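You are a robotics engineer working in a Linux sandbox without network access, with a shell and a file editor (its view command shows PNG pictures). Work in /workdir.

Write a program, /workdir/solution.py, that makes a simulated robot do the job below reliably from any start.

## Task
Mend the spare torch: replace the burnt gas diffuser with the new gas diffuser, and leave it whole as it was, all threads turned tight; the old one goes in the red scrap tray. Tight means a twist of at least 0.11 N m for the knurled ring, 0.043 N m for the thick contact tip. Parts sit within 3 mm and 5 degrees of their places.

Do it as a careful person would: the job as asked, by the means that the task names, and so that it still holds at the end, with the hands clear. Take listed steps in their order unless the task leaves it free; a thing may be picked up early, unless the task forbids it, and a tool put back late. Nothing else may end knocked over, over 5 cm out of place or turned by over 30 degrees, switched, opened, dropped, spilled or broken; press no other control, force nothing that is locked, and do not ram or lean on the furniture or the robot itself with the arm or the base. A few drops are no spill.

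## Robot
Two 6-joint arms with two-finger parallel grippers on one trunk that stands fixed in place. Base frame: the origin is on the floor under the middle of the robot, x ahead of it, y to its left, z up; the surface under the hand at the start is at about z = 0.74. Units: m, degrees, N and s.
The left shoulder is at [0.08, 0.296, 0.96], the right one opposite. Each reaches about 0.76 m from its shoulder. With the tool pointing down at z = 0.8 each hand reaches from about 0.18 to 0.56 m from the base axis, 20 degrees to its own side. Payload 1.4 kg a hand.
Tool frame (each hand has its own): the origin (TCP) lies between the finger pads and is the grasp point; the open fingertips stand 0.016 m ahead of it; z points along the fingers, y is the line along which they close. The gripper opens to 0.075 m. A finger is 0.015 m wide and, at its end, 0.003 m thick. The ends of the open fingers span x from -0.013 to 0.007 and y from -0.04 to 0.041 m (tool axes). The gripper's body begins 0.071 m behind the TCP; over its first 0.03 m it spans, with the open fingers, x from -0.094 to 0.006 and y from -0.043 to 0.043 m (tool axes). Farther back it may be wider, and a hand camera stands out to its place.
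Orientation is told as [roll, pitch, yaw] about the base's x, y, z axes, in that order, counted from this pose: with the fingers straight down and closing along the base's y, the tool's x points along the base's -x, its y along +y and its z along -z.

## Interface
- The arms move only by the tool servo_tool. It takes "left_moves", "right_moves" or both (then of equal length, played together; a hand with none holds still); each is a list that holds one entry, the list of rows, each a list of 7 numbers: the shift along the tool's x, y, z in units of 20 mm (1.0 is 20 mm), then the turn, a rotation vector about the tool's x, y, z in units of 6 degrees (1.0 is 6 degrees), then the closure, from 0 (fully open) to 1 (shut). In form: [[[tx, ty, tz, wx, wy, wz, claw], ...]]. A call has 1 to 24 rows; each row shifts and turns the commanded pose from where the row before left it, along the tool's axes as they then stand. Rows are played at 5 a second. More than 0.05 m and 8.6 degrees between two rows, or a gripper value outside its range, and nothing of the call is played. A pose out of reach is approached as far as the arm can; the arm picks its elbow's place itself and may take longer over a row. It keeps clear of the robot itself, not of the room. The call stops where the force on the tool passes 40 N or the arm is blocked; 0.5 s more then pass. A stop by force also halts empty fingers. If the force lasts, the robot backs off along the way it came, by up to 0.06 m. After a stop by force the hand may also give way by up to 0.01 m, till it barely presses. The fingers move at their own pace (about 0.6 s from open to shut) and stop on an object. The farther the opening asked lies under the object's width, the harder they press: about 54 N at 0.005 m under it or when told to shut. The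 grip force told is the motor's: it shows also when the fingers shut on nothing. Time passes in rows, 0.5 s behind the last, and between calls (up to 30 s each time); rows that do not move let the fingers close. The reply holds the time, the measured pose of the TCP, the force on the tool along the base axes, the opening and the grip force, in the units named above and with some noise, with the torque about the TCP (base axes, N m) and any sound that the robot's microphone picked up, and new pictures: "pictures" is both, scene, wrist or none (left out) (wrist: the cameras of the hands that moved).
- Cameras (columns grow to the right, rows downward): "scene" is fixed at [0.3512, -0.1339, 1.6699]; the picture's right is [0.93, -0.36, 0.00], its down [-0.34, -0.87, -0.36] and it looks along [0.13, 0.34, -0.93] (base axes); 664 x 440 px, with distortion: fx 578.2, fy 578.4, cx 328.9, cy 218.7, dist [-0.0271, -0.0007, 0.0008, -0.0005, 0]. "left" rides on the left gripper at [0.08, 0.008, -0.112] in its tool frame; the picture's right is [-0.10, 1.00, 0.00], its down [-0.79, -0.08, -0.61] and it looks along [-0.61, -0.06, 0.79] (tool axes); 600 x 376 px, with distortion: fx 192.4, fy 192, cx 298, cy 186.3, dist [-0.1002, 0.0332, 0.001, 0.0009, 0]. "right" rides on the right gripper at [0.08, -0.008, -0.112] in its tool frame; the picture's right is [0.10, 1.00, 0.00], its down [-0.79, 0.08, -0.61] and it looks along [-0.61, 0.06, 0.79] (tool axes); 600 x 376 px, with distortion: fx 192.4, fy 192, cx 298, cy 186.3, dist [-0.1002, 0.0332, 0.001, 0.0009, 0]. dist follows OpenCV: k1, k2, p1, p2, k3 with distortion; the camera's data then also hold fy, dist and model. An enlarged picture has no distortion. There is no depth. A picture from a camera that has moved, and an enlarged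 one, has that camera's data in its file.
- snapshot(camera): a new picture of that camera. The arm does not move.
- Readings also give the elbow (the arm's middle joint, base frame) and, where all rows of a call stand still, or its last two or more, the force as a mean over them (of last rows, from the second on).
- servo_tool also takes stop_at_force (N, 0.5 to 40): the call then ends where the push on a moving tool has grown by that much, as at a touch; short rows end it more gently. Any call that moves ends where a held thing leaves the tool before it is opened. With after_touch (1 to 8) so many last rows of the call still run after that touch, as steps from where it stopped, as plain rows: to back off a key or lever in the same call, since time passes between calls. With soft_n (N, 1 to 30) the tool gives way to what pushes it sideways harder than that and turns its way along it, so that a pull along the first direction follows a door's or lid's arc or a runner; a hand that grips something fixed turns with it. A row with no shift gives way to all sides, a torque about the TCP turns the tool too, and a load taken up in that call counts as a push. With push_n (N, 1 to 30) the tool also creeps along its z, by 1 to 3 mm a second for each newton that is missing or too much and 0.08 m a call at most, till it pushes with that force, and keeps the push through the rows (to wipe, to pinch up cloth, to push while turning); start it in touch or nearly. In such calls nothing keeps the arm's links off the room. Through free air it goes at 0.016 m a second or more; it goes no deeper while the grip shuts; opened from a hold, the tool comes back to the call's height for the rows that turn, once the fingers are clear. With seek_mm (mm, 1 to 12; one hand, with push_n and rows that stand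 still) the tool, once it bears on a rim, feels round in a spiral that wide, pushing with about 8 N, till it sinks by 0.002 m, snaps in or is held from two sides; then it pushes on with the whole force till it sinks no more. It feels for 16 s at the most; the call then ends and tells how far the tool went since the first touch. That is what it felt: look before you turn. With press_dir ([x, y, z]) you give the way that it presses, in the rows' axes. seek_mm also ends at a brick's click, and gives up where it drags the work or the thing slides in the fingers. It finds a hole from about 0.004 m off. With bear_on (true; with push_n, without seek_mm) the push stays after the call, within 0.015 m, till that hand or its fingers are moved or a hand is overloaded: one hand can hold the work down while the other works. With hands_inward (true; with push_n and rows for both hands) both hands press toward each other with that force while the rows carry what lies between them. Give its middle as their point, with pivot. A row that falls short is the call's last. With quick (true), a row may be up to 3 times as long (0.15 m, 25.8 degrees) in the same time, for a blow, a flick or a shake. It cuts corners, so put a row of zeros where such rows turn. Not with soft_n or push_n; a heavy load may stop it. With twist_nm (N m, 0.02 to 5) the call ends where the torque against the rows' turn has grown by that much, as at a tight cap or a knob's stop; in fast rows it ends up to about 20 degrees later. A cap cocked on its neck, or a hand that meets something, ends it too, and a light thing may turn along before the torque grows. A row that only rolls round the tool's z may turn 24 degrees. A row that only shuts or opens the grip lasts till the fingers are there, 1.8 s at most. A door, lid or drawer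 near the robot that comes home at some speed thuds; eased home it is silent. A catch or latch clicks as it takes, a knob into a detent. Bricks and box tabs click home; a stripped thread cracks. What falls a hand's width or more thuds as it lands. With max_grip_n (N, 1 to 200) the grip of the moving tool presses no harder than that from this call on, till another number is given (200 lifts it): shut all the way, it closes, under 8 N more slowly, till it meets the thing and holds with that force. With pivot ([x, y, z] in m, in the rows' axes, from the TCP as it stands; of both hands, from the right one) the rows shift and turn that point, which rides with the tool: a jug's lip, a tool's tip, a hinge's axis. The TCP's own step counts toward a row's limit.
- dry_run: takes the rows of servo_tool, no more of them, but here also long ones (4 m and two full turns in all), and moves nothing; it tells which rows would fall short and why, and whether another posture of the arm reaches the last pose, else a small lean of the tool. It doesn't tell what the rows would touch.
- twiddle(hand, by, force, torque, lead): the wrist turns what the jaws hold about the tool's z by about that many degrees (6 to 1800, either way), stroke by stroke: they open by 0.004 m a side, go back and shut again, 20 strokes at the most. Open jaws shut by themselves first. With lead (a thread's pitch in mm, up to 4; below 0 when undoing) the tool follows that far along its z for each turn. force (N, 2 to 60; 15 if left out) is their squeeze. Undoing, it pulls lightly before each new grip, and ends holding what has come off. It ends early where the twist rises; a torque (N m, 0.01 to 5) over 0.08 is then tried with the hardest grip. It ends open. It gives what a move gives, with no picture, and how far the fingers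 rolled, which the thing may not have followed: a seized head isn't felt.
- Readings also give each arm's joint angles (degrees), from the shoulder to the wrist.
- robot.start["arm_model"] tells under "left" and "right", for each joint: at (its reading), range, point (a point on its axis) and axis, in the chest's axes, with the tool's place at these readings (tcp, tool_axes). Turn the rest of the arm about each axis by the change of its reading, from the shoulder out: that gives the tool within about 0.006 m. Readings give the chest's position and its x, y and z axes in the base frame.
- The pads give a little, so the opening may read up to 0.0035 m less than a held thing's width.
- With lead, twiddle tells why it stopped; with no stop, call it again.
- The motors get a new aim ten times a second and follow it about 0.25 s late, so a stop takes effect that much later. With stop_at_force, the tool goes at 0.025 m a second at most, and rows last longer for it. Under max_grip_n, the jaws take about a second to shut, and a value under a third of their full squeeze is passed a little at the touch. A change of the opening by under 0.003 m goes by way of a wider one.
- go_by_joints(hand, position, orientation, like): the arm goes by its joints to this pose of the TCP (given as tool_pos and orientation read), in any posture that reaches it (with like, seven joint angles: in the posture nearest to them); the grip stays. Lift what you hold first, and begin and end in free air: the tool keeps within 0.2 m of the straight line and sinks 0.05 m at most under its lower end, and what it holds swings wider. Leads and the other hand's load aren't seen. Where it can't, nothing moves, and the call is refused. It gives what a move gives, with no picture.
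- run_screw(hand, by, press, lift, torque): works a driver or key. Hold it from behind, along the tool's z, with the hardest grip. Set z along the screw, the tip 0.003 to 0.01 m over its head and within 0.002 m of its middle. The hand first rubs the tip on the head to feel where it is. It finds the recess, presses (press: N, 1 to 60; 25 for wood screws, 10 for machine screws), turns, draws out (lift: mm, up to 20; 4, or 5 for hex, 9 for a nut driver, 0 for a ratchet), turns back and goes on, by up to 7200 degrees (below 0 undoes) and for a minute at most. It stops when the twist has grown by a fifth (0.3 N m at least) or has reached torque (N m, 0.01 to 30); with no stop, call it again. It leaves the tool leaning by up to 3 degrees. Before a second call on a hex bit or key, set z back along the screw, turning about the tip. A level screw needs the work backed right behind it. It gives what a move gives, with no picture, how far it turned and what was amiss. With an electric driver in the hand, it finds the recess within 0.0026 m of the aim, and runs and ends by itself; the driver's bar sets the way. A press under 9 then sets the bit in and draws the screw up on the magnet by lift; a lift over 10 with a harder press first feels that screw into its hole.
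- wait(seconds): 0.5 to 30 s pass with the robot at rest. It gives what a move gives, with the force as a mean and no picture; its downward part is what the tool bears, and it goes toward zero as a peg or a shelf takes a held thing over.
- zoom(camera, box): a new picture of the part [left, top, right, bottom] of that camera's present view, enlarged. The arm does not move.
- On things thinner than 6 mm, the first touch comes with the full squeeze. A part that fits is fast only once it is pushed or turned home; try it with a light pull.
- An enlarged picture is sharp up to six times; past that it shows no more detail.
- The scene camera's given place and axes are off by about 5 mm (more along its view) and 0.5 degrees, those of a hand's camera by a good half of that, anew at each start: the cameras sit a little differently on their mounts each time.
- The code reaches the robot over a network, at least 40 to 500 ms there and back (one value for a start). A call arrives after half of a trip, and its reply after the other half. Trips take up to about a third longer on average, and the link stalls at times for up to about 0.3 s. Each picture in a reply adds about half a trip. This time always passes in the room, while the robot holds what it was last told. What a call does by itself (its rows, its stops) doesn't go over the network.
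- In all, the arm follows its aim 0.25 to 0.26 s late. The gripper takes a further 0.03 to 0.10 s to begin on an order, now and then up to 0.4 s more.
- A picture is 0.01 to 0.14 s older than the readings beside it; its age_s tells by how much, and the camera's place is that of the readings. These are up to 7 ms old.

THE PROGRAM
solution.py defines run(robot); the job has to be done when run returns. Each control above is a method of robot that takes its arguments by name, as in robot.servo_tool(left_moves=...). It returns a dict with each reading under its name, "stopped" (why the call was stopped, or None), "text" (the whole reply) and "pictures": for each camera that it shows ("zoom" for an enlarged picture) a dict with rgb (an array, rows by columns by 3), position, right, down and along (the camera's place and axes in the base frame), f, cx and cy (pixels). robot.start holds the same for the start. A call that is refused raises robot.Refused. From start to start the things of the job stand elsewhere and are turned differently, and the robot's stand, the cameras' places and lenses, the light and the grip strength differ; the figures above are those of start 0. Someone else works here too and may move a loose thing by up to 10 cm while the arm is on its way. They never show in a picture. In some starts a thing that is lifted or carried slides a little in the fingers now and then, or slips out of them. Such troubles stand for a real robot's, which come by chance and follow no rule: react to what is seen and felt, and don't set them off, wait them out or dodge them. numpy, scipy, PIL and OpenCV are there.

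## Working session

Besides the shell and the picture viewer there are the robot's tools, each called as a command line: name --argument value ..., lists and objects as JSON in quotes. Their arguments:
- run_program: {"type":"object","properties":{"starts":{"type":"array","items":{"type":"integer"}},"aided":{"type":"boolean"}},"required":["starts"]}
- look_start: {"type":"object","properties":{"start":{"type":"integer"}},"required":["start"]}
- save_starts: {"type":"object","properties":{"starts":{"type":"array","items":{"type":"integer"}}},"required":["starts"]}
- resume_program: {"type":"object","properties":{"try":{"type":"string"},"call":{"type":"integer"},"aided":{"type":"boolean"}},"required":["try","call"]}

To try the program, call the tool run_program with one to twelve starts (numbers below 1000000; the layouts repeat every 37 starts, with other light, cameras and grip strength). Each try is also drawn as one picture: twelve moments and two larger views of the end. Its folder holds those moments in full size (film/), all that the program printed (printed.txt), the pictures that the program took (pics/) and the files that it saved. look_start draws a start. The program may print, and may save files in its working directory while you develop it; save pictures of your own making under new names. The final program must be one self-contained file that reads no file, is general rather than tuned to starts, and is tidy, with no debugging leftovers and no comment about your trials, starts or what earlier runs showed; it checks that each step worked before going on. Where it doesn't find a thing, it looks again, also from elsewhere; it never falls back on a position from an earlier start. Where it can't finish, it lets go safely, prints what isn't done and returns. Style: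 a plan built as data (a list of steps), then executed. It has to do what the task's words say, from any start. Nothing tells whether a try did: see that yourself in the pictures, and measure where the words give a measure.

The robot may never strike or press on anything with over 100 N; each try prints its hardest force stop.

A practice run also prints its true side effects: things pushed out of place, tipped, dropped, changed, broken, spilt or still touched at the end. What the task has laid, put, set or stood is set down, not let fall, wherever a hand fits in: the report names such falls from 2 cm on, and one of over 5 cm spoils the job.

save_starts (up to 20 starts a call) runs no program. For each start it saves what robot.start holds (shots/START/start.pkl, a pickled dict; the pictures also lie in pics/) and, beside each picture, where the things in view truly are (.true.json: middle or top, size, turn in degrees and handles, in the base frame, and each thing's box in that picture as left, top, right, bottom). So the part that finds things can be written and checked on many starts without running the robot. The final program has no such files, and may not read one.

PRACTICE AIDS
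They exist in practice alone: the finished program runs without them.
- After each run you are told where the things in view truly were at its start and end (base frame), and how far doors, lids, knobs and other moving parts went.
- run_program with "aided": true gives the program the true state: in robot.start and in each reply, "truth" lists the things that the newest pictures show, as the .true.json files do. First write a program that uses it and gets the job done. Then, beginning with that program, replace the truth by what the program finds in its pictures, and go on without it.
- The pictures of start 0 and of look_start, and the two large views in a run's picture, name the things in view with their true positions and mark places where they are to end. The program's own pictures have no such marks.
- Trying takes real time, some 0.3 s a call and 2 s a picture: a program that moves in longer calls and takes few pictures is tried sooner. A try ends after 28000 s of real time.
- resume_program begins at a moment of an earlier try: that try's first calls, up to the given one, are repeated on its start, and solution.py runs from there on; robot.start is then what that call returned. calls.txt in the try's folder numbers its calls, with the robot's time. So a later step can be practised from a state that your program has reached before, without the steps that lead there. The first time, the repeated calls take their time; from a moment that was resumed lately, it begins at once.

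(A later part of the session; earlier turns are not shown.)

```bash
cd /workdir && ls && ls runs/007_start0 runs/007_start0/pics && cat src/a_base.py src/b_view.py
```

```text
ana.py
ba0.py
build.py
cal0.py
cal1.py
devh.py
e1.py
e2.py
e3.py
e4.py
e5.py
fing0.py
kin.py
lib.py
mont.py
pics
runs
shots
solution.py
src
start0
tmp
trk0.py
vis0.py
runs/007_start0:
calls.txt
ck_grip.pkl
ck_up.pkl
dbg.txt
film
film.png
log.pkl
pics
printed.txt
solution.py
views.pkl

runs/007_start0/pics:
000_left.json
000_left.png
000_right.json
000_right.png
000_scene.json
000_scene.png
006_zoom.json
006_zoom.png
007_zoom.json
007_zoom.png
011_zoom.json
011_zoom.png
015_zoom.json
015_zoom.png
019_zoom.json
019_zoom.png
032_zoom.json
032_zoom.png
034_zoom.json
034_zoom.png
039_zoom.json
039_zoom.png
040_zoom.json
040_zoom.png
044_zoom.json
044_zoom.png
097_zoom.json
097_zoom.png
098_zoom.json
098_zoom.png
100_zoom.json
100_zoom.png
101_zoom.json
101_zoom.png
102_scene.json
102_scene.png
103_zoom.json
103_zoom.png
"""Mends the spare MIG torch: takes its front end apart, swaps the gas diffuser and rebuilds it.

Places are told in the bench frame: its origin lies on the board's top face under the torch's
stem, x points away from the robot and z up. Units are metres, degrees and newtons.
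"""
import itertools

import cv2
import numpy as np
from scipy import ndimage

UP = np.array([0.0, 0.0, 1.0])
MM = 1e-3


class Trouble(Exception):
    """A step did not work."""


# ---------------------------------------------------------------- geometry

def frame(rotation=np.eye(3), origin=(0, 0, 0)):
    out = np.eye(4)
    out[:3, :3], out[:3, 3] = rotation, origin
    return out


def rotation(vector):
    """Matrix of a rotation vector given in degrees."""
    return cv2.Rodrigues(np.radians(np.asarray(vector, float)))[0]


def rotation_vector(matrix):
    skew = (matrix - matrix.T)[[2, 0, 1], [1, 2, 0]] / 2
    sine = np.linalg.norm(skew)
    return skew / max(sine, 1e-15) * np.degrees(np.arctan2(sine, (np.trace(matrix) - 1) / 2))


def pose(origin, yaw=0.0, pitch=0.0, roll=0.0):
    return frame(rotation([0, 0, yaw]) @ rotation([0, pitch, 0]) @ rotation([roll, 0, 0]), origin)


def angles(at):
    """Yaw, pitch and roll of a pose."""
    return np.degrees([np.arctan2(at[1, 0], at[0, 0]), -np.arcsin(np.clip(at[2, 0], -1, 1)),
                       np.arctan2(at[2, 1], at[2, 2])])


def inverse(at):
    return frame(at[:3, :3].T, -at[:3, :3].T @ at[:3, 3])


def carry(at, points):
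    return np.asarray(points, float) @ at[:3, :3].T + at[:3, 3]


def shifted(at, by):
    return frame(at[:3, :3], at[:3, 3] + by)


def nudged(at, twist):
    """A pose shifted by twist[:3] and turned about its own origin by twist[3:6]."""
    return frame(rotation(twist[3:6]) @ at[:3, :3], at[:3, 3] + twist[:3])


def gap(start, goal):
    """The twist that nudges start onto goal."""
    return np.r_[goal[:3, 3] - start[:3, 3], rotation_vector(goal[:3, :3] @ start[:3, :3].T)]


def unit(vectors):
    return vectors / (np.linalg.norm(vectors, axis=-1, keepdims=True) + 1e-12)


def slopes(function, at, step=1e-5):
    """Jacobian of a function, by differences."""
    here = function(at)
    return np.stack([(function(at + step * e) - here) / step for e in np.eye(len(at))], -1)


# ---------------------------------------------------------------- pictures

class View:
    """A picture with its camera: `told` is the pose that came with it, `pose` that on the bench."""

    def __init__(self, picture):
        self.rgb = np.asarray(picture["rgb"], np.float32)
        self.size = np.array(self.rgb.shape[1::-1])
        self.focal = np.array([picture["f"], picture.get("fy", picture["f"])])
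        self.centre = np.array([picture["cx"], picture["cy"]])
        self.dist = np.array(picture.get("dist", np.zeros(5)), float)
        u, _, vt = np.linalg.svd(np.array([picture[k] for k in ("right", "down", "along")]).T)
        self.told = frame(u @ vt, picture["position"])
        self.pose = self.told

    def project(self, points, camera=None):
        seen = carry(inverse(self.pose if camera is None else camera), points)
        x, y = np.moveaxis(np.clip(seen[..., :2] / np.maximum(seen[..., 2:], 1e-4), -4, 4), -1, 0)
        k1, k2, p1, p2, k3 = self.dist
        r = x * x + y * y
        gain = 1 + r * (k1 + r * (k2 + r * k3))
        return np.stack([x * gain + 2 * p1 * x * y + p2 * (r + 2 * x * x),
                         y * gain + p1 * (r + 2 * y * y) + 2 * p2 * x * y], -1) * self.focal + self.centre

    def shows(self, pixels, margin=3):
        return ((pixels >= margin) & (pixels <= self.size - 1 - margin)).all(-1)

    def sample(self, pixels, image=None):
        grid = np.asarray(pixels, np.float32)
        return cv2.remap(self.rgb if image is None else image, grid[..., 0], grid[..., 1],
                         cv2.INTER_LINEAR, borderMode=cv2.BORDER_REPLICATE)

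    def normals(self, points, along, across):
        """Pixels of edge points, and the edges' normals there, on the side of `across`."""
        pixels = self.project(points)
        normal = unit((self.project(points + 1e-4 * along) - pixels)[:, ::-1] * [-1, 1])
        side = ((self.project(points + 1e-4 * across) - pixels) * normal).sum(1)
        return pixels, normal * np.where(side < 0, -1, 1)[:, None]

    def profiles(self, pixels, normal, reach):
        """Colours along the normals in steps of half a pixel: offsets, colours, whether in view."""
        offsets = np.arange(-reach, reach + 0.01, 0.5)
        line = pixels[:, None] + offsets[:, None] * normal[:, None]
        aside = (normal[:, ::-1] * [-1, 1])[:, None]
        return offsets, sum(self.sample(line + k * aside) for k in (-1, 0, 1)) / 3, self.shows(line)


def hue(colours):
    """Log ratios red to green and green to blue, which shadows hardly change."""
    return -np.diff(np.log(np.maximum(colours, 0) + 8), axis=-1)


def best_peaks(offsets, slope, score):
    """Per profile, the offset of the best-scoring peak of the slope, and its score."""
    peak = (slope >= np.roll(slope, 1, 1)) & (slope > np.roll(slope, -1, 1))
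    score = np.where(peak, score, 0)
    k = score.argmax(1).clip(1, len(offsets) - 2)
    a, b, c = (slope[np.arange(len(k)), k + d] for d in (-1, 0, 1))
    return offsets[k] + np.clip(0.25 * (a - c) / np.minimum(a - 2 * b + c, -1e-6), -0.5, 0.5), score.max(1)


def fit_edges(pixels_of, values, spread, found, normal, weight, scale):
    """Robust fit of model edges to found ones, under a prior of zero mean and covariance `spread`.

    Returns the values, their covariance and the misses in pixels."""
    prior = np.linalg.inv(spread)
    for soften in (2.0, 1.4, 1.0, 1.0):
        miss = ((found - pixels_of(values)) * normal).sum(1)
        lever = slopes(lambda v: (pixels_of(v) * normal).sum(1), values)
        trust = weight / (1 + (miss / (scale * soften)) ** 2) ** 2
        covariance = np.linalg.inv(lever.T @ (lever * trust[:, None]) + prior)
        values = values + covariance @ (lever.T @ (trust * miss) - prior @ values)
    return values, covariance, ((found - pixels_of(values)) * normal).sum(1)


# ---------------------------------------------------------------- the board and the torch's plate

BOARD = (-0.052, 0.188, -0.31, 0.31)
PLATE = (-0.0445, 0.0647, -0.0697, 0.0697)
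PLATE_TOP = 0.0118
TABLE = -0.01


def outline(eye):
    """Points on the edges of board and plate, with the way to the wood, and what each one is."""
    rows = []
    for on_plate, (x0, x1, y0, y1), counts in ((0, BOARD, (80, 30)), (1, PLATE, (36, 28))):
        sides = (((x0, y0), (x0, y1), (-1, 0), counts[0]), ((x1, y0), (x1, y1), (1, 0), counts[0]),
                 ((x0, y0), (x1, y0), (0, -1), counts[1]), ((x0, y1), (x1, y1), (0, 1), counts[1]))
        for start, end, outward, count in sides:
            faces_eye = np.dot(outward, eye[:2] - start) > 0
            z = on_plate * (0.0006 if faces_eye else PLATE_TOP)
            to_wood = np.multiply(outward, 1 if on_plate else -1)
            rows += [(*xy, z, *to_wood, 0, on_plate, faces_eye) for xy in np.linspace(start, end, count + 2)[1:-1]]
    rows = np.array(rows)
    return rows[:, :3], rows[:, 3:6], rows[:, 6] > 0, rows[:, 7] > 0


def wood_hue(view):
    """Hue of the board in this picture."""
    grid = np.stack(np.meshgrid(np.linspace(-0.04, 0.18, 24), np.linspace(-0.3, 0.3, 60), [0.0]), -1)[:, :, 0]
    pixels = view.project(grid)
    colours = view.sample(pixels)[view.shows(pixels) & (abs(grid[..., 1]) > 0.08)]
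    if len(colours) < 20:
        raise Trouble("the board is not in the picture")
    warm = colours[:, 1] - colours[:, 2] + 0.3 * colours[:, 1]
    return np.median(hue(colours[warm >= np.percentile(warm, 60)]), 0)


def woodness(colours, wood):
    return np.exp(-(((hue(colours) - wood) / [0.17, 0.2]) ** 2).sum(-1) / 2)


def fit_outline(view, plate, spread, reaches, values=np.zeros(9)):
    """Fits camera and plate to the edges of the wood; sets view.pose.

    The nine values are a twist of the camera and a change of the plate's x, y and yaw.
    Returns them, their covariance and the number of edge points that fit."""
    camera = view.pose
    for reach in reaches:
        view.pose = nudged(camera, values)
        wood = wood_hue(view)
        model, to_wood, on_plate, faces_eye = outline(view.pose[:3, 3])

        def points_of(v):
            x, y, yaw = plate + v[6:]
            return np.where(on_plate[:, None], carry(pose([x, y, 0], yaw), model), model)

        pixels, normal = view.normals(points_of(values), np.cross(to_wood, UP), to_wood)
        offsets, colours, shown = view.profiles(pixels, normal, reach + 4)
        slope = 2 * ndimage.gaussian_filter1d(colours[..., 0], 1.4, axis=1, order=1)
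        colours = ndimage.uniform_filter1d(colours, 3, axis=1)
        like_wood = woodness(colours, wood)
        drop = np.roll(colours[..., 0], 4, 1) / (np.roll(colours[..., 0], -4, 1) + 1)
        ends = np.where((faces_eye & ~on_plate)[:, None], drop < 0.75,
                        (np.roll(like_wood, 6, 1) < 0.4) | ((drop < 0.55) & ~faces_eye[:, None]))
        good = shown & ends & (np.roll(like_wood, -6, 1) > 0.5) & (slope > 3) & (abs(offsets) <= reach)
        offset, score = best_peaks(offsets, slope, good * np.minimum(slope, 15) / (1 + 2 * (offsets / reach) ** 2))
        weight = (score > 0) * np.where(faces_eye & on_plate, 0.05, 1.0)
        values, covariance, miss = fit_edges(lambda v: view.project(points_of(v), nudged(camera, v)), values, spread,
                                             pixels + offset[:, None] * normal, normal, weight, max(0.6, reach / 4))
    view.pose = nudged(camera, values)
    return values, covariance, int(((score > 0) & (abs(miss) < 0.7)).sum())


# ---------------------------------------------------------------- the fingers

FINGER = MM * np.array([(6.22, 12.23, -23.5), (5.79, 7.71, -11.59), (5.77, 3.05, 14.96), (6.47, 1.91, 15.12),
                        (4.99, 0.11, 15.8), (-5.26, 0.11, 15.68), (-18.88, 0.1, 0.61)])


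def fit_fingers(view, mount, opening):
    """The camera's true pose in the tool frame, from the fingers' outline against the wood."""
    model = np.vstack([np.c_[np.linspace(a, b, n + 2)[1:-1], np.tile(unit(b - a), (n, 1))]
                       for a, b, n in zip(FINGER, FINGER[1:], (6, 10, 1, 2, 6, 8))])
    points = np.vstack([(model[:, :3] + [0, opening / 2, 0]) * [1, side, 1] for side in (-1, 1)])
    along = np.vstack([model[:, 3:] * [1, side, 1] * side for side in (-1, 1)])
    spread = np.diag([0.005] * 3 + [0.25] * 3) ** 2

    def edges(values):
        view.pose = nudged(mount, values)
        return view.normals(points, along, np.cross(points - view.pose[:3, 3], along))

    def contrast(values):
        pixels, normal = edges(values)
        inner, outer = view.sample(np.array([pixels - 4 * normal, pixels + 4 * normal]))[..., 0]
        return np.log((outer + 8) / (inner + 8)).clip(-1, 1).sum()

    steps = np.arange(-0.010, 0.0101, 0.0008)
    values = max((np.r_[mount[:3, :3] @ shift, 0, 0, 0]
                  for shift in itertools.product(steps, steps, (-0.008, -0.004, 0, 0.004, 0.008))), key=contrast)
    for reach in (10, 5, 3):
        pixels, normal = edges(values)
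        offsets, colours, shown = view.profiles(pixels, normal, reach)
        slope = 2 * ndimage.gaussian_filter1d(colours[..., 0], 1.5, axis=1, order=1)
        offset, score = best_peaks(offsets, slope, slope * shown * (slope > 8))
        values, _, miss = fit_edges(lambda v: view.project(points, nudged(mount, v)), values, spread,
                                    pixels + offset[:, None] * normal, normal, 2.0 * (score > 0), reach / 2.5)
    if ((score > 0) & (abs(miss) < 1.2)).sum() < 34:
        raise Trouble("the fingers do not show clearly in the hand's camera")
    return nudged(mount, values)
```

```bash
cd /workdir && cat src/d_arm.py src/dev.py build.py e5.py
```

```text
# ---------------------------------------------------------------- the arm

JOINTS = [0, 1, 3, 4, 5, 6]
SHOULDER, ELBOW, ROLL = 1, 2, 5
FULL_OPENING = 0.075

# The hand frame sits between the fingertips, with z pointing at the wrist's pitch joint. Upright,
# the hand can spin a part about z while the stiff-running shoulder and elbow stand still.
HAND = frame(rotation([0, 180 + 9.9, 0]), [0.001, 0, 0.016])

STIFFNESS = np.radians([80, 80, 80, 5, 5, 5])           # N m for each degree of lag
GIVE = np.array([0.34, 0.06, 0.03, 0.05, 0.14, 0.07])   # share of a lag that the gears add to it
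DRAG = np.array([0.55, 1.6, 0.8, 1.1, 1.0, 0.85])       # usual lag by friction
LEAN = np.array([0.0, -0.25, -0.2, 0.0, 0.0, 0.0])      # usual lag by weight
DELAY = np.array([0.03, 0.03, 0.03, 0.08, 0.14, 0.2])   # seconds that a joint trails its aim
JUMP = np.array([0.35, 0.55, 0.55, 0.9, 0.7, 0.6])      # a joint that breaks loose goes this far
SCATTER = np.array([0.1, 0.12, 0.15, 0.1, 0.08, 0.15])  # and stops about this far off

# The errors of the arm's readings: joint offsets, sag, passing joint errors, the twist of the
# bench frame, and the plate's x, y and yaw on the board.
OFFSET, SAG, PASSING, BENCH, PLATE_AT = slice(0, 6), slice(6, 12), slice(12, 18), slice(18, 24), slice(24, 27)
ERROR_MEAN = np.r_[np.zeros(6), 0, 1.5, 0, 4, 10, 0, np.zeros(6), 0, 0, 0.005, 0, -1, 0, np.zeros(3)]
ERROR_SIZE = np.r_[0.7, 1, 1, 2, 2, 4, 0.01, 1.5, 1.5, 3, 3, 0.5, 0.06, 0.04, 0.04, 0.1, 0.1, 0.1,
                   0.012, 0.012, 0.005, 0.4, 0.6, 0.7, 0.002, 0.002, 1]

WIDE = (70 / 600, 0.0, 530 / 600, 288 / 376)
FINGERTIPS = (215 / 600, 120 / 376, 385 / 600, 226 / 376)


def read_tool(reply, side):
    roll, pitch, yaw = reply[side + "_orientation"]
    return pose(reply[side + "_tool_pos"], yaw, pitch, roll) @ np.diag([-1.0, 1, -1, 1])


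class Chain:
    """An arm's nominal kinematics in the base frame."""

    def __init__(self, start, side):
        model = start["arm_model"][side]
        self.home, self.limits, self.points, self.axes = (
            np.array(model[key], float)[JOINTS] for key in ("at", "range", "point", "axis"))
        self.chest = frame(np.array(start["chest axes"]).T, start["chest position"])
        u, _, vt = np.linalg.svd(np.array(model["tool_axes"]).T)
        self.tip = frame(u @ vt, model["tcp"])

    def forward(self, joints):
        """The tool's pose, and each joint's axis and a point on it."""
        at, axes, points = self.chest, [], []
        for axis, point, by in zip(self.axes, self.points, joints - self.home):
            axes.append(at[:3, :3] @ axis)
            points.append(carry(at, point))
            turn = rotation(axis * by)
            at = at @ frame(turn, point - turn @ point)
        return at @ self.tip, np.array(axes), np.array(points)

    def levers(self, joints, point=(0, 0, 0)):
        """The twist of a point of the tool for one degree of each joint."""
        tool, axes, points = self.forward(joints)
        return np.c_[np.radians(np.cross(axes, carry(tool, point) - points)), axes].T

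    def joints_for(self, tool, joints):
        for _ in range(8):
            lever = self.levers(joints) * [[300]] * np.array([[1]] * 3 + [[1 / 300]] * 3)
            miss = gap(self.forward(joints)[0], tool) * [300, 300, 300, 1, 1, 1]
            joints = joints + np.linalg.solve(lever.T @ lever + 1e-5 * np.eye(6), lever.T @ miss).clip(-20, 20)
        return joints


class Friction:
    """Learns how far each joint comes to rest behind its aim, by angle and direction."""

    def __init__(self):
        self.stops = [[] for _ in JOINTS]

    def note(self, joint, angle, direction, lag):
        self.stops[joint] = self.stops[joint][-79:] + [(angle, direction, lag - LEAN[joint] - direction * DRAG[joint])]

    def lag(self, joints, directions):
        """Expected lags for rows of joint angles; direction 0 is the middle of the dead band."""
        joints, directions = np.atleast_2d(joints), np.atleast_2d(directions)
        lags = LEAN + directions * DRAG
        for j, stops in enumerate(self.stops):
            if stops:
                angle, direction, surprise = np.array(stops).T

                def likeness(a, d):
                    near = np.exp(-((a[:, None] - angle) / 4) ** 2 / 2)
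                    return 0.04 + 0.04 * near + d[:, None] * direction * (0.06 + 0.01 * near)

                noise = np.diag(0.004 + 0.001 * np.arange(len(stops))[::-1])
                lags[:, j] += likeness(joints[:, j], directions[:, j]) @ np.linalg.solve(
                    likeness(angle, direction) + noise, surprise)
        return lags


class Arm:
    """One soft arm, steered by its joints and placed by what its camera sees of the board."""

    def __init__(self, robot, side, bench):
        self.robot, self.side = robot, side
        self.chain, self.friction = Chain(robot.start, side), Friction()
        self.limits = self.chain.limits + [[3, -3], [3, -3], [20, -3], [2, -2], [3, -3], [4, -4]]
        self.base = inverse(bench)
        self.errors, self.doubt = ERROR_MEAN.copy(), np.diag(ERROR_SIZE ** 2)
        self.lens = View(robot.start["pictures"][side])
        self.told_mount = self.mount = inverse(read_tool(robot.start, side)) @ self.lens.told
        self.aim = self.joints = self.last_seen = self.chain.home
        self.reply, self.claw = robot.start, 0.0

    # -- where the hand is

    def tool_at(self, joints, errors=None):
        errors = self.errors if errors is None else errors
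        weight = -np.degrees(self.chain.levers(joints, (-0.03, 0, -0.12))[2])
        true = joints + errors[OFFSET] + errors[SAG] * weight + errors[PASSING]
        return nudged(np.eye(4), errors[BENCH]) @ self.base @ self.chain.forward(true)[0]

    def hand_at(self, joints):
        return self.tool_at(joints) @ HAND

    def levers(self, joints):
        lever = self.chain.levers(joints, HAND[:3, 3])
        return np.vstack([self.base[:3, :3] @ lever[:3], self.base[:3, :3] @ lever[3:]])

    @property
    def hand(self):
        return self.hand_at(self.joints)

    @property
    def opening(self):
        return self.reply[self.side + "_gripper_width"]

    @property
    def plate(self):
        return self.errors[PLATE_AT]

    def heading(self, place):
        """The yaw that points from the shoulder at a place; there the wrist's roll is centred."""
        x, y = (place - carry(self.base @ self.chain.chest, self.chain.points[0]))[:2]
        return np.degrees(np.arctan2(y, x))

    def solve(self, goal, joints=None, free=range(6)):
        """Joint angles for a pose of the hand, and how far they miss it (mm and degrees together)."""
        joints, free = np.array(self.joints if joints is None else joints), list(free)
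        scale = np.array([1e3, 1e3, 1e3, 1.5, 1.5, 1.5])
        for _ in range(30):
            miss = gap(self.hand_at(joints), goal) * scale
            lever = self.levers(joints)[:, free] * scale[:, None]
            before = joints.copy()
            step = np.linalg.solve(lever.T @ lever + 1e-3 * np.eye(len(free)), lever.T @ miss)
            joints[free] += step / max(1, abs(step).max() / 20)
            joints = joints.clip(*self.limits.T)
            if abs(joints - before).max() < 0.01:
                break
        return joints, np.linalg.norm(gap(self.hand_at(joints), goal) * scale)

    # -- talking to the robot

    def hear(self, reply):
        """Takes in a reply: the joints are a blend of their own readings and the tool's."""
        self.reply = reply
        read = np.array(reply[self.side + "_joint angles"])[JOINTS]
        scale = np.array([1e4, 1e4, 1e4, 30, 30, 30])
        lever = self.chain.levers(read) * scale[:, None]
        miss = gap(self.chain.forward(read)[0], read_tool(reply, self.side)) * scale
        read = read + np.linalg.solve(lever.T @ lever + 900 * np.eye(6), lever.T @ miss)
        self.joints = read - GIVE * np.clip(self.aim - read, -1.2 * DRAG, 1.2 * DRAG)

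    def jump(self, tool):
        """Sends the tool to a pose in the base frame, which also makes its aim known exactly."""
        yaw, pitch, roll = angles(tool @ np.diag([-1.0, 1, -1, 1]))
        reply = self.robot.go_by_joints(hand=self.side, position=tool[:3, 3].tolist(),
                                        orientation=[float(roll), float(pitch), float(yaw)])
        self.aim = self.chain.joints_for(tool, np.array(reply[self.side + "_joint angles"])[JOINTS])
        self.hear(reply)

    def play(self, aims, **options):
        """Plays a list of aims for the joints, five a second."""
        rows, at = [], self.chain.forward(self.aim)[0]
        for aim in aims:
            goal = self.chain.forward(aim)[0]
            twist = gap(np.eye(4), inverse(at) @ goal)
            rows.append([*(twist[:3] / 0.02).tolist(), *(twist[3:] / 6).tolist(), float(self.claw)])
            at = goal
        for first in range(0, len(rows), 24):
            part = np.array(rows[first:first + 24]).round(9)
            quick = np.linalg.norm(part[:, :3], axis=1).max() > 2.45 or np.linalg.norm(part[:, 3:6], axis=1).max() > 1.4
            reply = self.robot.servo_tool(**{self.side + "_moves": [part.tolist()]}, **options,
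                                          **({"quick": True} if quick else {}))
            self.aim = np.array(aims[first + len(part) - 1])
            self.hear(reply)
            if reply["stopped"]:
                raise Trouble("the move was stopped: %s" % reply["stopped"])

    def open(self, width):
        self.claw = 1 - width / FULL_OPENING
        self.play([self.aim])

    def shut(self, force):
        self.claw = 1.0
        self.play([self.aim] * 3, max_grip_n=force)

    # -- moving

    def load(self, joints, push):
        """The lags by which the joints push the hand upward with so many newtons."""
        return np.degrees(self.levers(joints)[2]) * push / STIFFNESS

    def rest(self):
        """Aims at the middle of each joint's dead band, so that the hand pushes on nothing."""
        self.play([self.joints + self.friction.lag(self.joints, np.zeros(6))[0]])

    def follow(self, path, free=True, hold=2, extra=0.0):
        """Leads the joints along a path, with each aim set ahead by what friction will take."""
        path = np.array(path)
        steps = np.diff(np.vstack([self.joints, path]), axis=0)
        directions, way, turned_at = np.zeros_like(path), np.zeros(6), self.joints.copy()
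        for k, joints in enumerate(path):
            ahead = path[min(k + 1, len(path) - 1)]
            onward = np.where((ahead - joints) * steps[k] > 0, ahead, joints)
            way = np.where(abs(onward - turned_at) > 0.12, np.sign(onward - turned_at), way)
            turned_at = np.where((joints - turned_at) * way > 0, joints, turned_at)
            directions[k] = way
        aims = path + self.friction.lag(path, directions) + extra
        self.play([*(aims + DELAY * steps / 0.2 * (abs(steps) > 1)), *[aims[-1]] * hold])
        if free:
            for j in np.flatnonzero(way):
                self.friction.note(j, self.joints[j], way[j], self.aim[j] - self.joints[j])

    def line(self, goal, joints=None, stride=0.02, swing=8.0, free=range(6)):
        """A path of joint angles that takes the hand straight to a pose, and its worst miss."""
        joints = self.joints if joints is None else joints
        start, end = (np.r_[at[:3, 3], angles(at)] for at in (self.hand_at(joints), goal))
        length = max(np.linalg.norm((end - start)[:3]) / stride, np.linalg.norm((end - start)[3:]) / swing)
        pace = np.r_[0.5, np.ones(int(length)), 0.5, 0.2] if length > 0.5 else np.ones(2)
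        path, worst = [], 0.0
        for share in np.cumsum(pace) / pace.sum():
            values = start + share * (end - start)
            joints, miss = self.solve(pose(values[:3], *values[3:]), joints, free)
            path.append(joints)
            worst = max(worst, miss)
        return path, worst

    def move(self, *goals, stride=0.02, swing=8.0, free=True):
        path = []
        for goal in goals:
            leg, miss = self.line(goal, path[-1] if path else None, stride, swing)
            if miss > 4:
                raise Trouble("a place is out of the %s arm's reach" % self.side)
            path += leg
        self.follow(path, free)

    def settle(self, goal, within=(0.6, 0.6, 0.8), tilt=1.0, point=(0, 0, 0), slant=(0, 0), tries=8):
        """Brings a point of the hand to where the goal pose has it, within so many mm along x, y, z.

        Joints stick and then jump, but stop at a repeatable lag. So only the few that are needed
        move, and one that has little to go first backs off. `slant` is how far the goal lies aside
        for each unit of height above it. Returns whether it got there."""
        spot = frame(origin=point)
        scale = np.diag(1 / np.r_[np.multiply(within, MM), tilt, tilt, 3.0])
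        scale[:2, 2] = -np.diag(scale)[:2] * slant
        for attempt in range(tries + 1):
            miss = scale @ gap(self.hand @ spot, goal @ spot)
            if abs(miss).max() < 1 or attempt == tries:
                return abs(miss).max() < 1
            lever = self.levers(self.joints)
            lever[:3] += np.radians(np.cross(lever[3:].T, self.hand[:3, :3] @ point)).T
            lever = scale @ lever
            choices = []
            for used in itertools.product((0, 1), repeat=6):
                part = lever * used
                step = np.linalg.solve(part.T @ part + 0.02 * np.eye(6), part.T @ miss)
                left = miss - lever @ step
                cost = (left ** 2 + left ** 4).sum() + 0.1 * ((part * SCATTER) ** 2).sum() + 0.03 * sum(used)
                choices.append((cost + 100 * (abs(left).max() > 0.9), step))
            step = min(choices, key=lambda choice: choice[0])[1]
            short = (abs(step) > 1e-6) & (abs(step) < JUMP)
            away = np.where(np.isin(range(6), (SHOULDER, ELBOW)), np.sign(lever[2]), -np.sign(step))
            back = self.joints + short * (away * 1.2 * JUMP + step * (away * step > 0))
            end = self.joints + step
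            count = int(max(2, abs(step).max() // 1.5))
            self.follow([back] * (4 * short.any()) + list(np.linspace(back, end, count + 1)[1:]), hold=3)

    # -- looking

    def picture(self, box):
        """An enlarged picture of a part of the view (in shares of it), posed by the readings."""
        box = (np.reshape(box, (2, 2)) * self.lens.size).ravel()
        view = View(self.robot.zoom(camera=self.side, box=[int(round(v)) for v in box])["pictures"]["zoom"])
        view.pose = self.tool_at(self.joints) @ self.mount
        return view

    def find_mount(self):
        self.mount = fit_fingers(self.picture(FINGERTIPS), self.told_mount, self.opening)

    def unsettle_plate(self):
        """The hand has been at the torch, which may have shifted."""
        self.doubt[PLATE_AT, PLATE_AT] += np.diag([0.0003, 0.0003, 0.2]) ** 2

    def locate(self):
        """Looks at the board and corrects the errors of the readings, as a Kalman filter does."""
        keep = np.ones(len(self.errors))
        keep[PASSING] = 0.8 * np.exp(-abs(self.joints - self.last_seen).sum() / 40)
        self.errors = self.errors * keep
        self.doubt = self.doubt * np.outer(keep, keep) + np.diag((1 - keep ** 2) * ERROR_SIZE ** 2)
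        self.last_seen = self.joints
        view = self.picture(WIDE)
        camera = view.pose
        effect = slopes(lambda e: np.r_[gap(camera, self.tool_at(self.joints, e) @ self.mount), e[PLATE_AT]],
                        self.errors)
        spread = effect @ self.doubt @ effect.T
        sizes, ways = np.linalg.eigh(spread[3:6, 3:6])
        vague = np.sqrt(sizes[-1])
        starts = [np.zeros(3)] if vague < 1.5 else [
            ways @ (np.sqrt(sizes) * k) for k in itertools.product((-1, 0, 1), (-1, 0, 1), (-2, -1, 0, 1, 2))]
        fits = []
        for start in starts:
            view.pose = camera
            values = spread[:, 3:6] @ np.linalg.solve(spread[3:6, 3:6], start)
            fits.append(fit_outline(view, self.plate, spread, (20, 12, 6, 3, 2)[0 if vague > 0.5 else 2:], values))
        view.pose = camera
        values, covariance, count = fit_outline(view, self.plate, spread, (3, 2), max(fits, key=lambda f: f[2])[0])
        self.note("locate", count, values * np.r_[[1e3] * 3, 1, 1, 1, 1e3, 1e3, 1], self.plate * [1e3, 1e3, 1])  # dev
        if count < 45:
            raise Trouble("the board's edges do not show in the hand's camera")
        gain = self.doubt @ effect.T @ np.linalg.inv(spread)
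        self.errors = self.errors + gain @ values
        self.doubt = self.doubt - gain @ (spread - covariance) @ gain.T
        for _ in range(2):
            left = gap(self.tool_at(self.joints) @ self.mount, view.pose)
            self.errors = self.errors + gain @ np.r_[left, 0, 0, 0]
        return view


# ---- dev harness
import pickle, traceback, time
np.set_printoptions(precision=2, suppress=True, linewidth=220)
DBG = open('dbg.txt', 'w')
class Log:
    def __init__(s, robot):
        s.r = robot; s.start = robot.start; s.Refused = robot.Refused; s.log = [('start', {}, s.strip(robot.start))]; s.t = 0; s.npic = 0
    def strip(s, r):
        d = dict(r); d['pictures'] = {c: {k: v for k, v in p.items() if k != 'rgb'} for c, p in r.get('pictures', {}).items()}; return d
    def __getattr__(s, n):
        f = getattr(s.r, n)
        def g(**k):
            r = f(**k); s.log.append((n, k, s.strip(r))); s.t = r.get('time_s', s.t); s.npic += len(r.get('pictures', {}))
            odd = [l for l in r['text'].split('\n') if not l.startswith(('left_', 'right_', 'chest', 'time_s', 'left joints allow', 'right joints allow', 'taken')) and 'times; it has' not in l]
            if odd or r['stopped']: note('!!', n, r['stopped'], odd)
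            return r
        return g
LOG = None; VIEWS = []
def fmt(a):
    if isinstance(a, (float, np.floating)): return '%.3g' % a if abs(a) < 100 else '%.0f' % a
    return ' '.join(str(a).split()).replace('[ ', '[')
def note(*a): print('#%d p%d %.0fs' % (len(LOG.log) - 1, LOG.npic, LOG.t), *map(fmt, a), file=DBG, flush=True)
Arm.note = staticmethod(note)
_pic = Arm.picture
def _picture(self, box):
    v = _pic(self, box); VIEWS.append((LOG.npic, v, dict(side=self.side, mount=self.mount, joints=self.joints, aim=self.aim, opening=self.opening, plate=self.plate.copy(), guess=v.pose.copy())))
    if len(VIEWS) > 6: VIEWS[-7][1].rgb = None
    return v
Arm.picture = _picture
def show(at): return np.r_[at[:3, 3] * 1e3, angles(at)].round(1)
class _P(pickle.Pickler):
    def persistent_id(s, o):
        if isinstance(o, Log): return 'robot'
        if isinstance(o, type) and globals().get(o.__name__) is o: return 'cls:' + o.__name__
        if callable(o) and getattr(o, '__globals__', None) is globals() and not hasattr(o, '__self__'): return 'cls:' + o.__qualname__
class _U(pickle.Unpickler):
    def persistent_load(s, i): return LOG if i == 'robot' else eval(i[4:])
def checkpoint(name, state):
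    with open('ck_%s.pkl' % name, 'wb') as f: _P(f).dump(state)
    note('CHECKPOINT', name, 'call', getattr(LOG.r, '_n', None))
def restore(blob):
    import io, base64, zlib
    return _U(io.BytesIO(zlib.decompress(base64.b64decode(blob)))).load()
def harness(main):
    def run(robot):
        global LOG
        LOG = Log(robot)
        try: main(LOG)
        except Exception: note(traceback.format_exc()); print('EXC', traceback.format_exc()[-300:])
        finally:
            pickle.dump(LOG.log, open('log.pkl', 'wb')); pickle.dump([(n, v.pose, d) for n, v, d in VIEWS], open('views.pkl', 'wb')); note('cpu', time.process_time()); DBG.flush()
    return run
"""build.py final | dev [experiment.py] [checkpoint.pkl]"""
import sys,glob,re,base64,zlib
src=''.join(open(f).read() for f in sorted(glob.glob('src/[a-z]_*.py')))
if sys.argv[1]=='final':
    src=''.join(l for l in src.splitlines(True) if not l.rstrip().endswith('# dev')).rstrip()+'\n'
    open('solution.py','w').write(src)
else:
    open('lib.py','w').write(src+'\nnp.set_printoptions(precision=2,suppress=True,linewidth=220)\ndef note(*a): pass\nArm.note=staticmethod(note)\n')
    if sys.argv[1]=='lib': sys.exit()
    src+=open('src/dev.py').read()
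    if len(sys.argv)>3: src+='\nBLOB=%r\n'%base64.b64encode(zlib.compress(open(sys.argv[3],'rb').read())).decode()
    src+=open(sys.argv[2]).read() if len(sys.argv)>2 else '\nmain=run\n'
    open('solution.py','w').write(src+'\nrun=harness(main)\n')
def wr(arm):
    r=arm.reply;return np.array(r.get('left_mean force',r['left_contact_force'])),np.array(r['left_ft_torque']),r['left_gripper_width'],r['left_finger_force']
def main(robot):
    o=[t for t in robot.start['truth'] if t['name']=='copper nozzle'][0]['centre']
    robot.go_by_joints(hand='right',position=[.25,-.4,1.0],orientation=[0,0,0])
    arm=Arm(robot,'left',pose([o[0]+.004,o[1]-.003,.75]));arm.lens.rgb=None
    arm.jump(pose([.33,.35,.98])@np.diag([-1.,1,-1,1]))
    arm.move(pose([-.06,.17,.14],0,5));arm.play([arm.aim]*3);arm.find_mount();note('mount',gap(arm.told_mount,arm.mount)*[1e3,1e3,1e3,1,1,1]);arm.locate()
    h=arm.heading(np.zeros(3))
    for y in(50,-50,0):
        arm.move(pose([-.03,0,.16],h+y,-8));arm.play([arm.aim]*3);arm.locate();note(arm.errors[:12])
    G=pose([0,0,.14],h,-10);arm.move(G);note(show(arm.hand));arm.settle(G);note(show(arm.hand));arm.locate()
    G=pose([0,0,.070],h,-10);arm.move(G,stride=.01);note(show(arm.hand));arm.locate();arm.settle(G);note(show(arm.hand));arm.locate();note(show(arm.hand))
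    arm.picture((.3,.25,.7,.65))
    arm.rest();note(show(arm.hand),*wr(arm));arm.shut(30);note(show(arm.hand),*wr(arm));arm.locate();note(show(arm.hand))
    checkpoint('grip',arm)
    a0=arm.aim.copy()
    for j,amp in((3,4),(4,4),(0,1.2),(5,3)):
        for s in(.5,1,0,-.5,-1,0):
            arm.play([a0+np.eye(6)[j]*amp*s]*6);note(j,amp*s,arm.aim-arm.joints,*wr(arm))
    for z in [.0715,.073,.076,.079,.082,.085,.088,.091,.094,.097,.1,.11,.12,.14,.165]:
        q,_=arm.solve(pose([0,0,z],h,-10));d=np.sign(q-arm.solve(pose([0,0,z-.003],h,-10))[0]);a=q+arm.friction.lag(q,d)[0]
        arm.play(list(np.linspace(arm.aim,a,4)[1:])+[a]*4);note(z,show(arm.hand),arm.aim-arm.joints,*wr(arm))
    arm.locate();arm.picture((.3,.1,.7,.65))
    arm.move(pose([-.01,.15,.165],h,-10));arm.locate();arm.picture((.3,.1,.7,.65))
    checkpoint('up',arm)
    v=View(robot.snapshot(camera='scene')['pictures']['scene']);u=v.project([o[0],o[1],.83]);robot.zoom(camera='scene',box=[int(x) for x in(u[0]-50,u[1]-33,u[0]+50,u[1]+33)])
```

```bash
cd /workdir && cat runs/007_start0/calls.txt | head -120 | cut -c1-150; cat runs/007_start0/printed.txt | tail -30
```

```text
1 1.6 s go_by_joints
2 2.6 s go_by_joints
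3 5.3 s servo_tool
4 6.5 s servo_tool
5 6.6 s zoom
6 7.4 s zoom
7 12.6 s servo_tool
8 13.9 s servo_tool
9 14.0 s zoom
10 18.1 s servo_tool
11 19.4 s servo_tool
12 19.5 s zoom
13 22.4 s servo_tool
14 23.6 s servo_tool
15 23.8 s zoom
16 25.7 s servo_tool
17 28.1 s servo_tool
18 30.5 s servo_tool
19 33.0 s servo_tool
20 35.4 s servo_tool
21 37.8 s servo_tool
22 40.2 s servo_tool
23 42.7 s servo_tool
24 45.1 s servo_tool
25 45.2 s zoom
26 48.4 s servo_tool
27 48.5 s zoom
28 51.0 s servo_tool
29 53.4 s servo_tool
30 55.9 s servo_tool
31 56.0 s zoom
32 56.2 s zoom
33 57.1 s servo_tool
34 60.3 s servo_tool
35 60.4 s zoom
36 62.4 s servo_tool
37 64.2 s servo_tool
38 66.0 s servo_tool
39 67.8 s servo_tool
40 69.7 s servo_tool
41 71.5 s servo_tool
42 73.3 s servo_tool
43 75.1 s servo_tool
44 77.0 s servo_tool
45 78.8 s servo_tool
46 80.6 s servo_tool
47 82.4 s servo_tool
48 84.4 s servo_tool
49 86.2 s servo_tool
50 88.0 s servo_tool
51 89.8 s servo_tool
52 91.7 s servo_tool
53 93.5 s servo_tool
54 95.3 s servo_tool
55 97.2 s servo_tool
56 99.0 s servo_tool
57 100.8 s servo_tool
58 102.6 s servo_tool
59 104.5 s servo_tool
60 106.5 s servo_tool
61 108.5 s servo_tool
62 110.6 s servo_tool
63 112.6 s servo_tool
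64 114.6 s servo_tool
65 116.7 s servo_tool
66 118.7 s servo_tool
67 120.7 s servo_tool
68 122.8 s servo_tool
69 124.8 s servo_tool
70 126.8 s servo_tool
71 128.8 s servo_tool
72 130.8 s servo_tool
73 132.9 s servo_tool
74 134.9 s servo_tool
75 135.0 s zoom
76 135.2 s zoom
77 138.3 s servo_tool
78 138.4 s zoom
79 138.7 s zoom
80 138.8 s snapshot
81 139.0 s zoom
```

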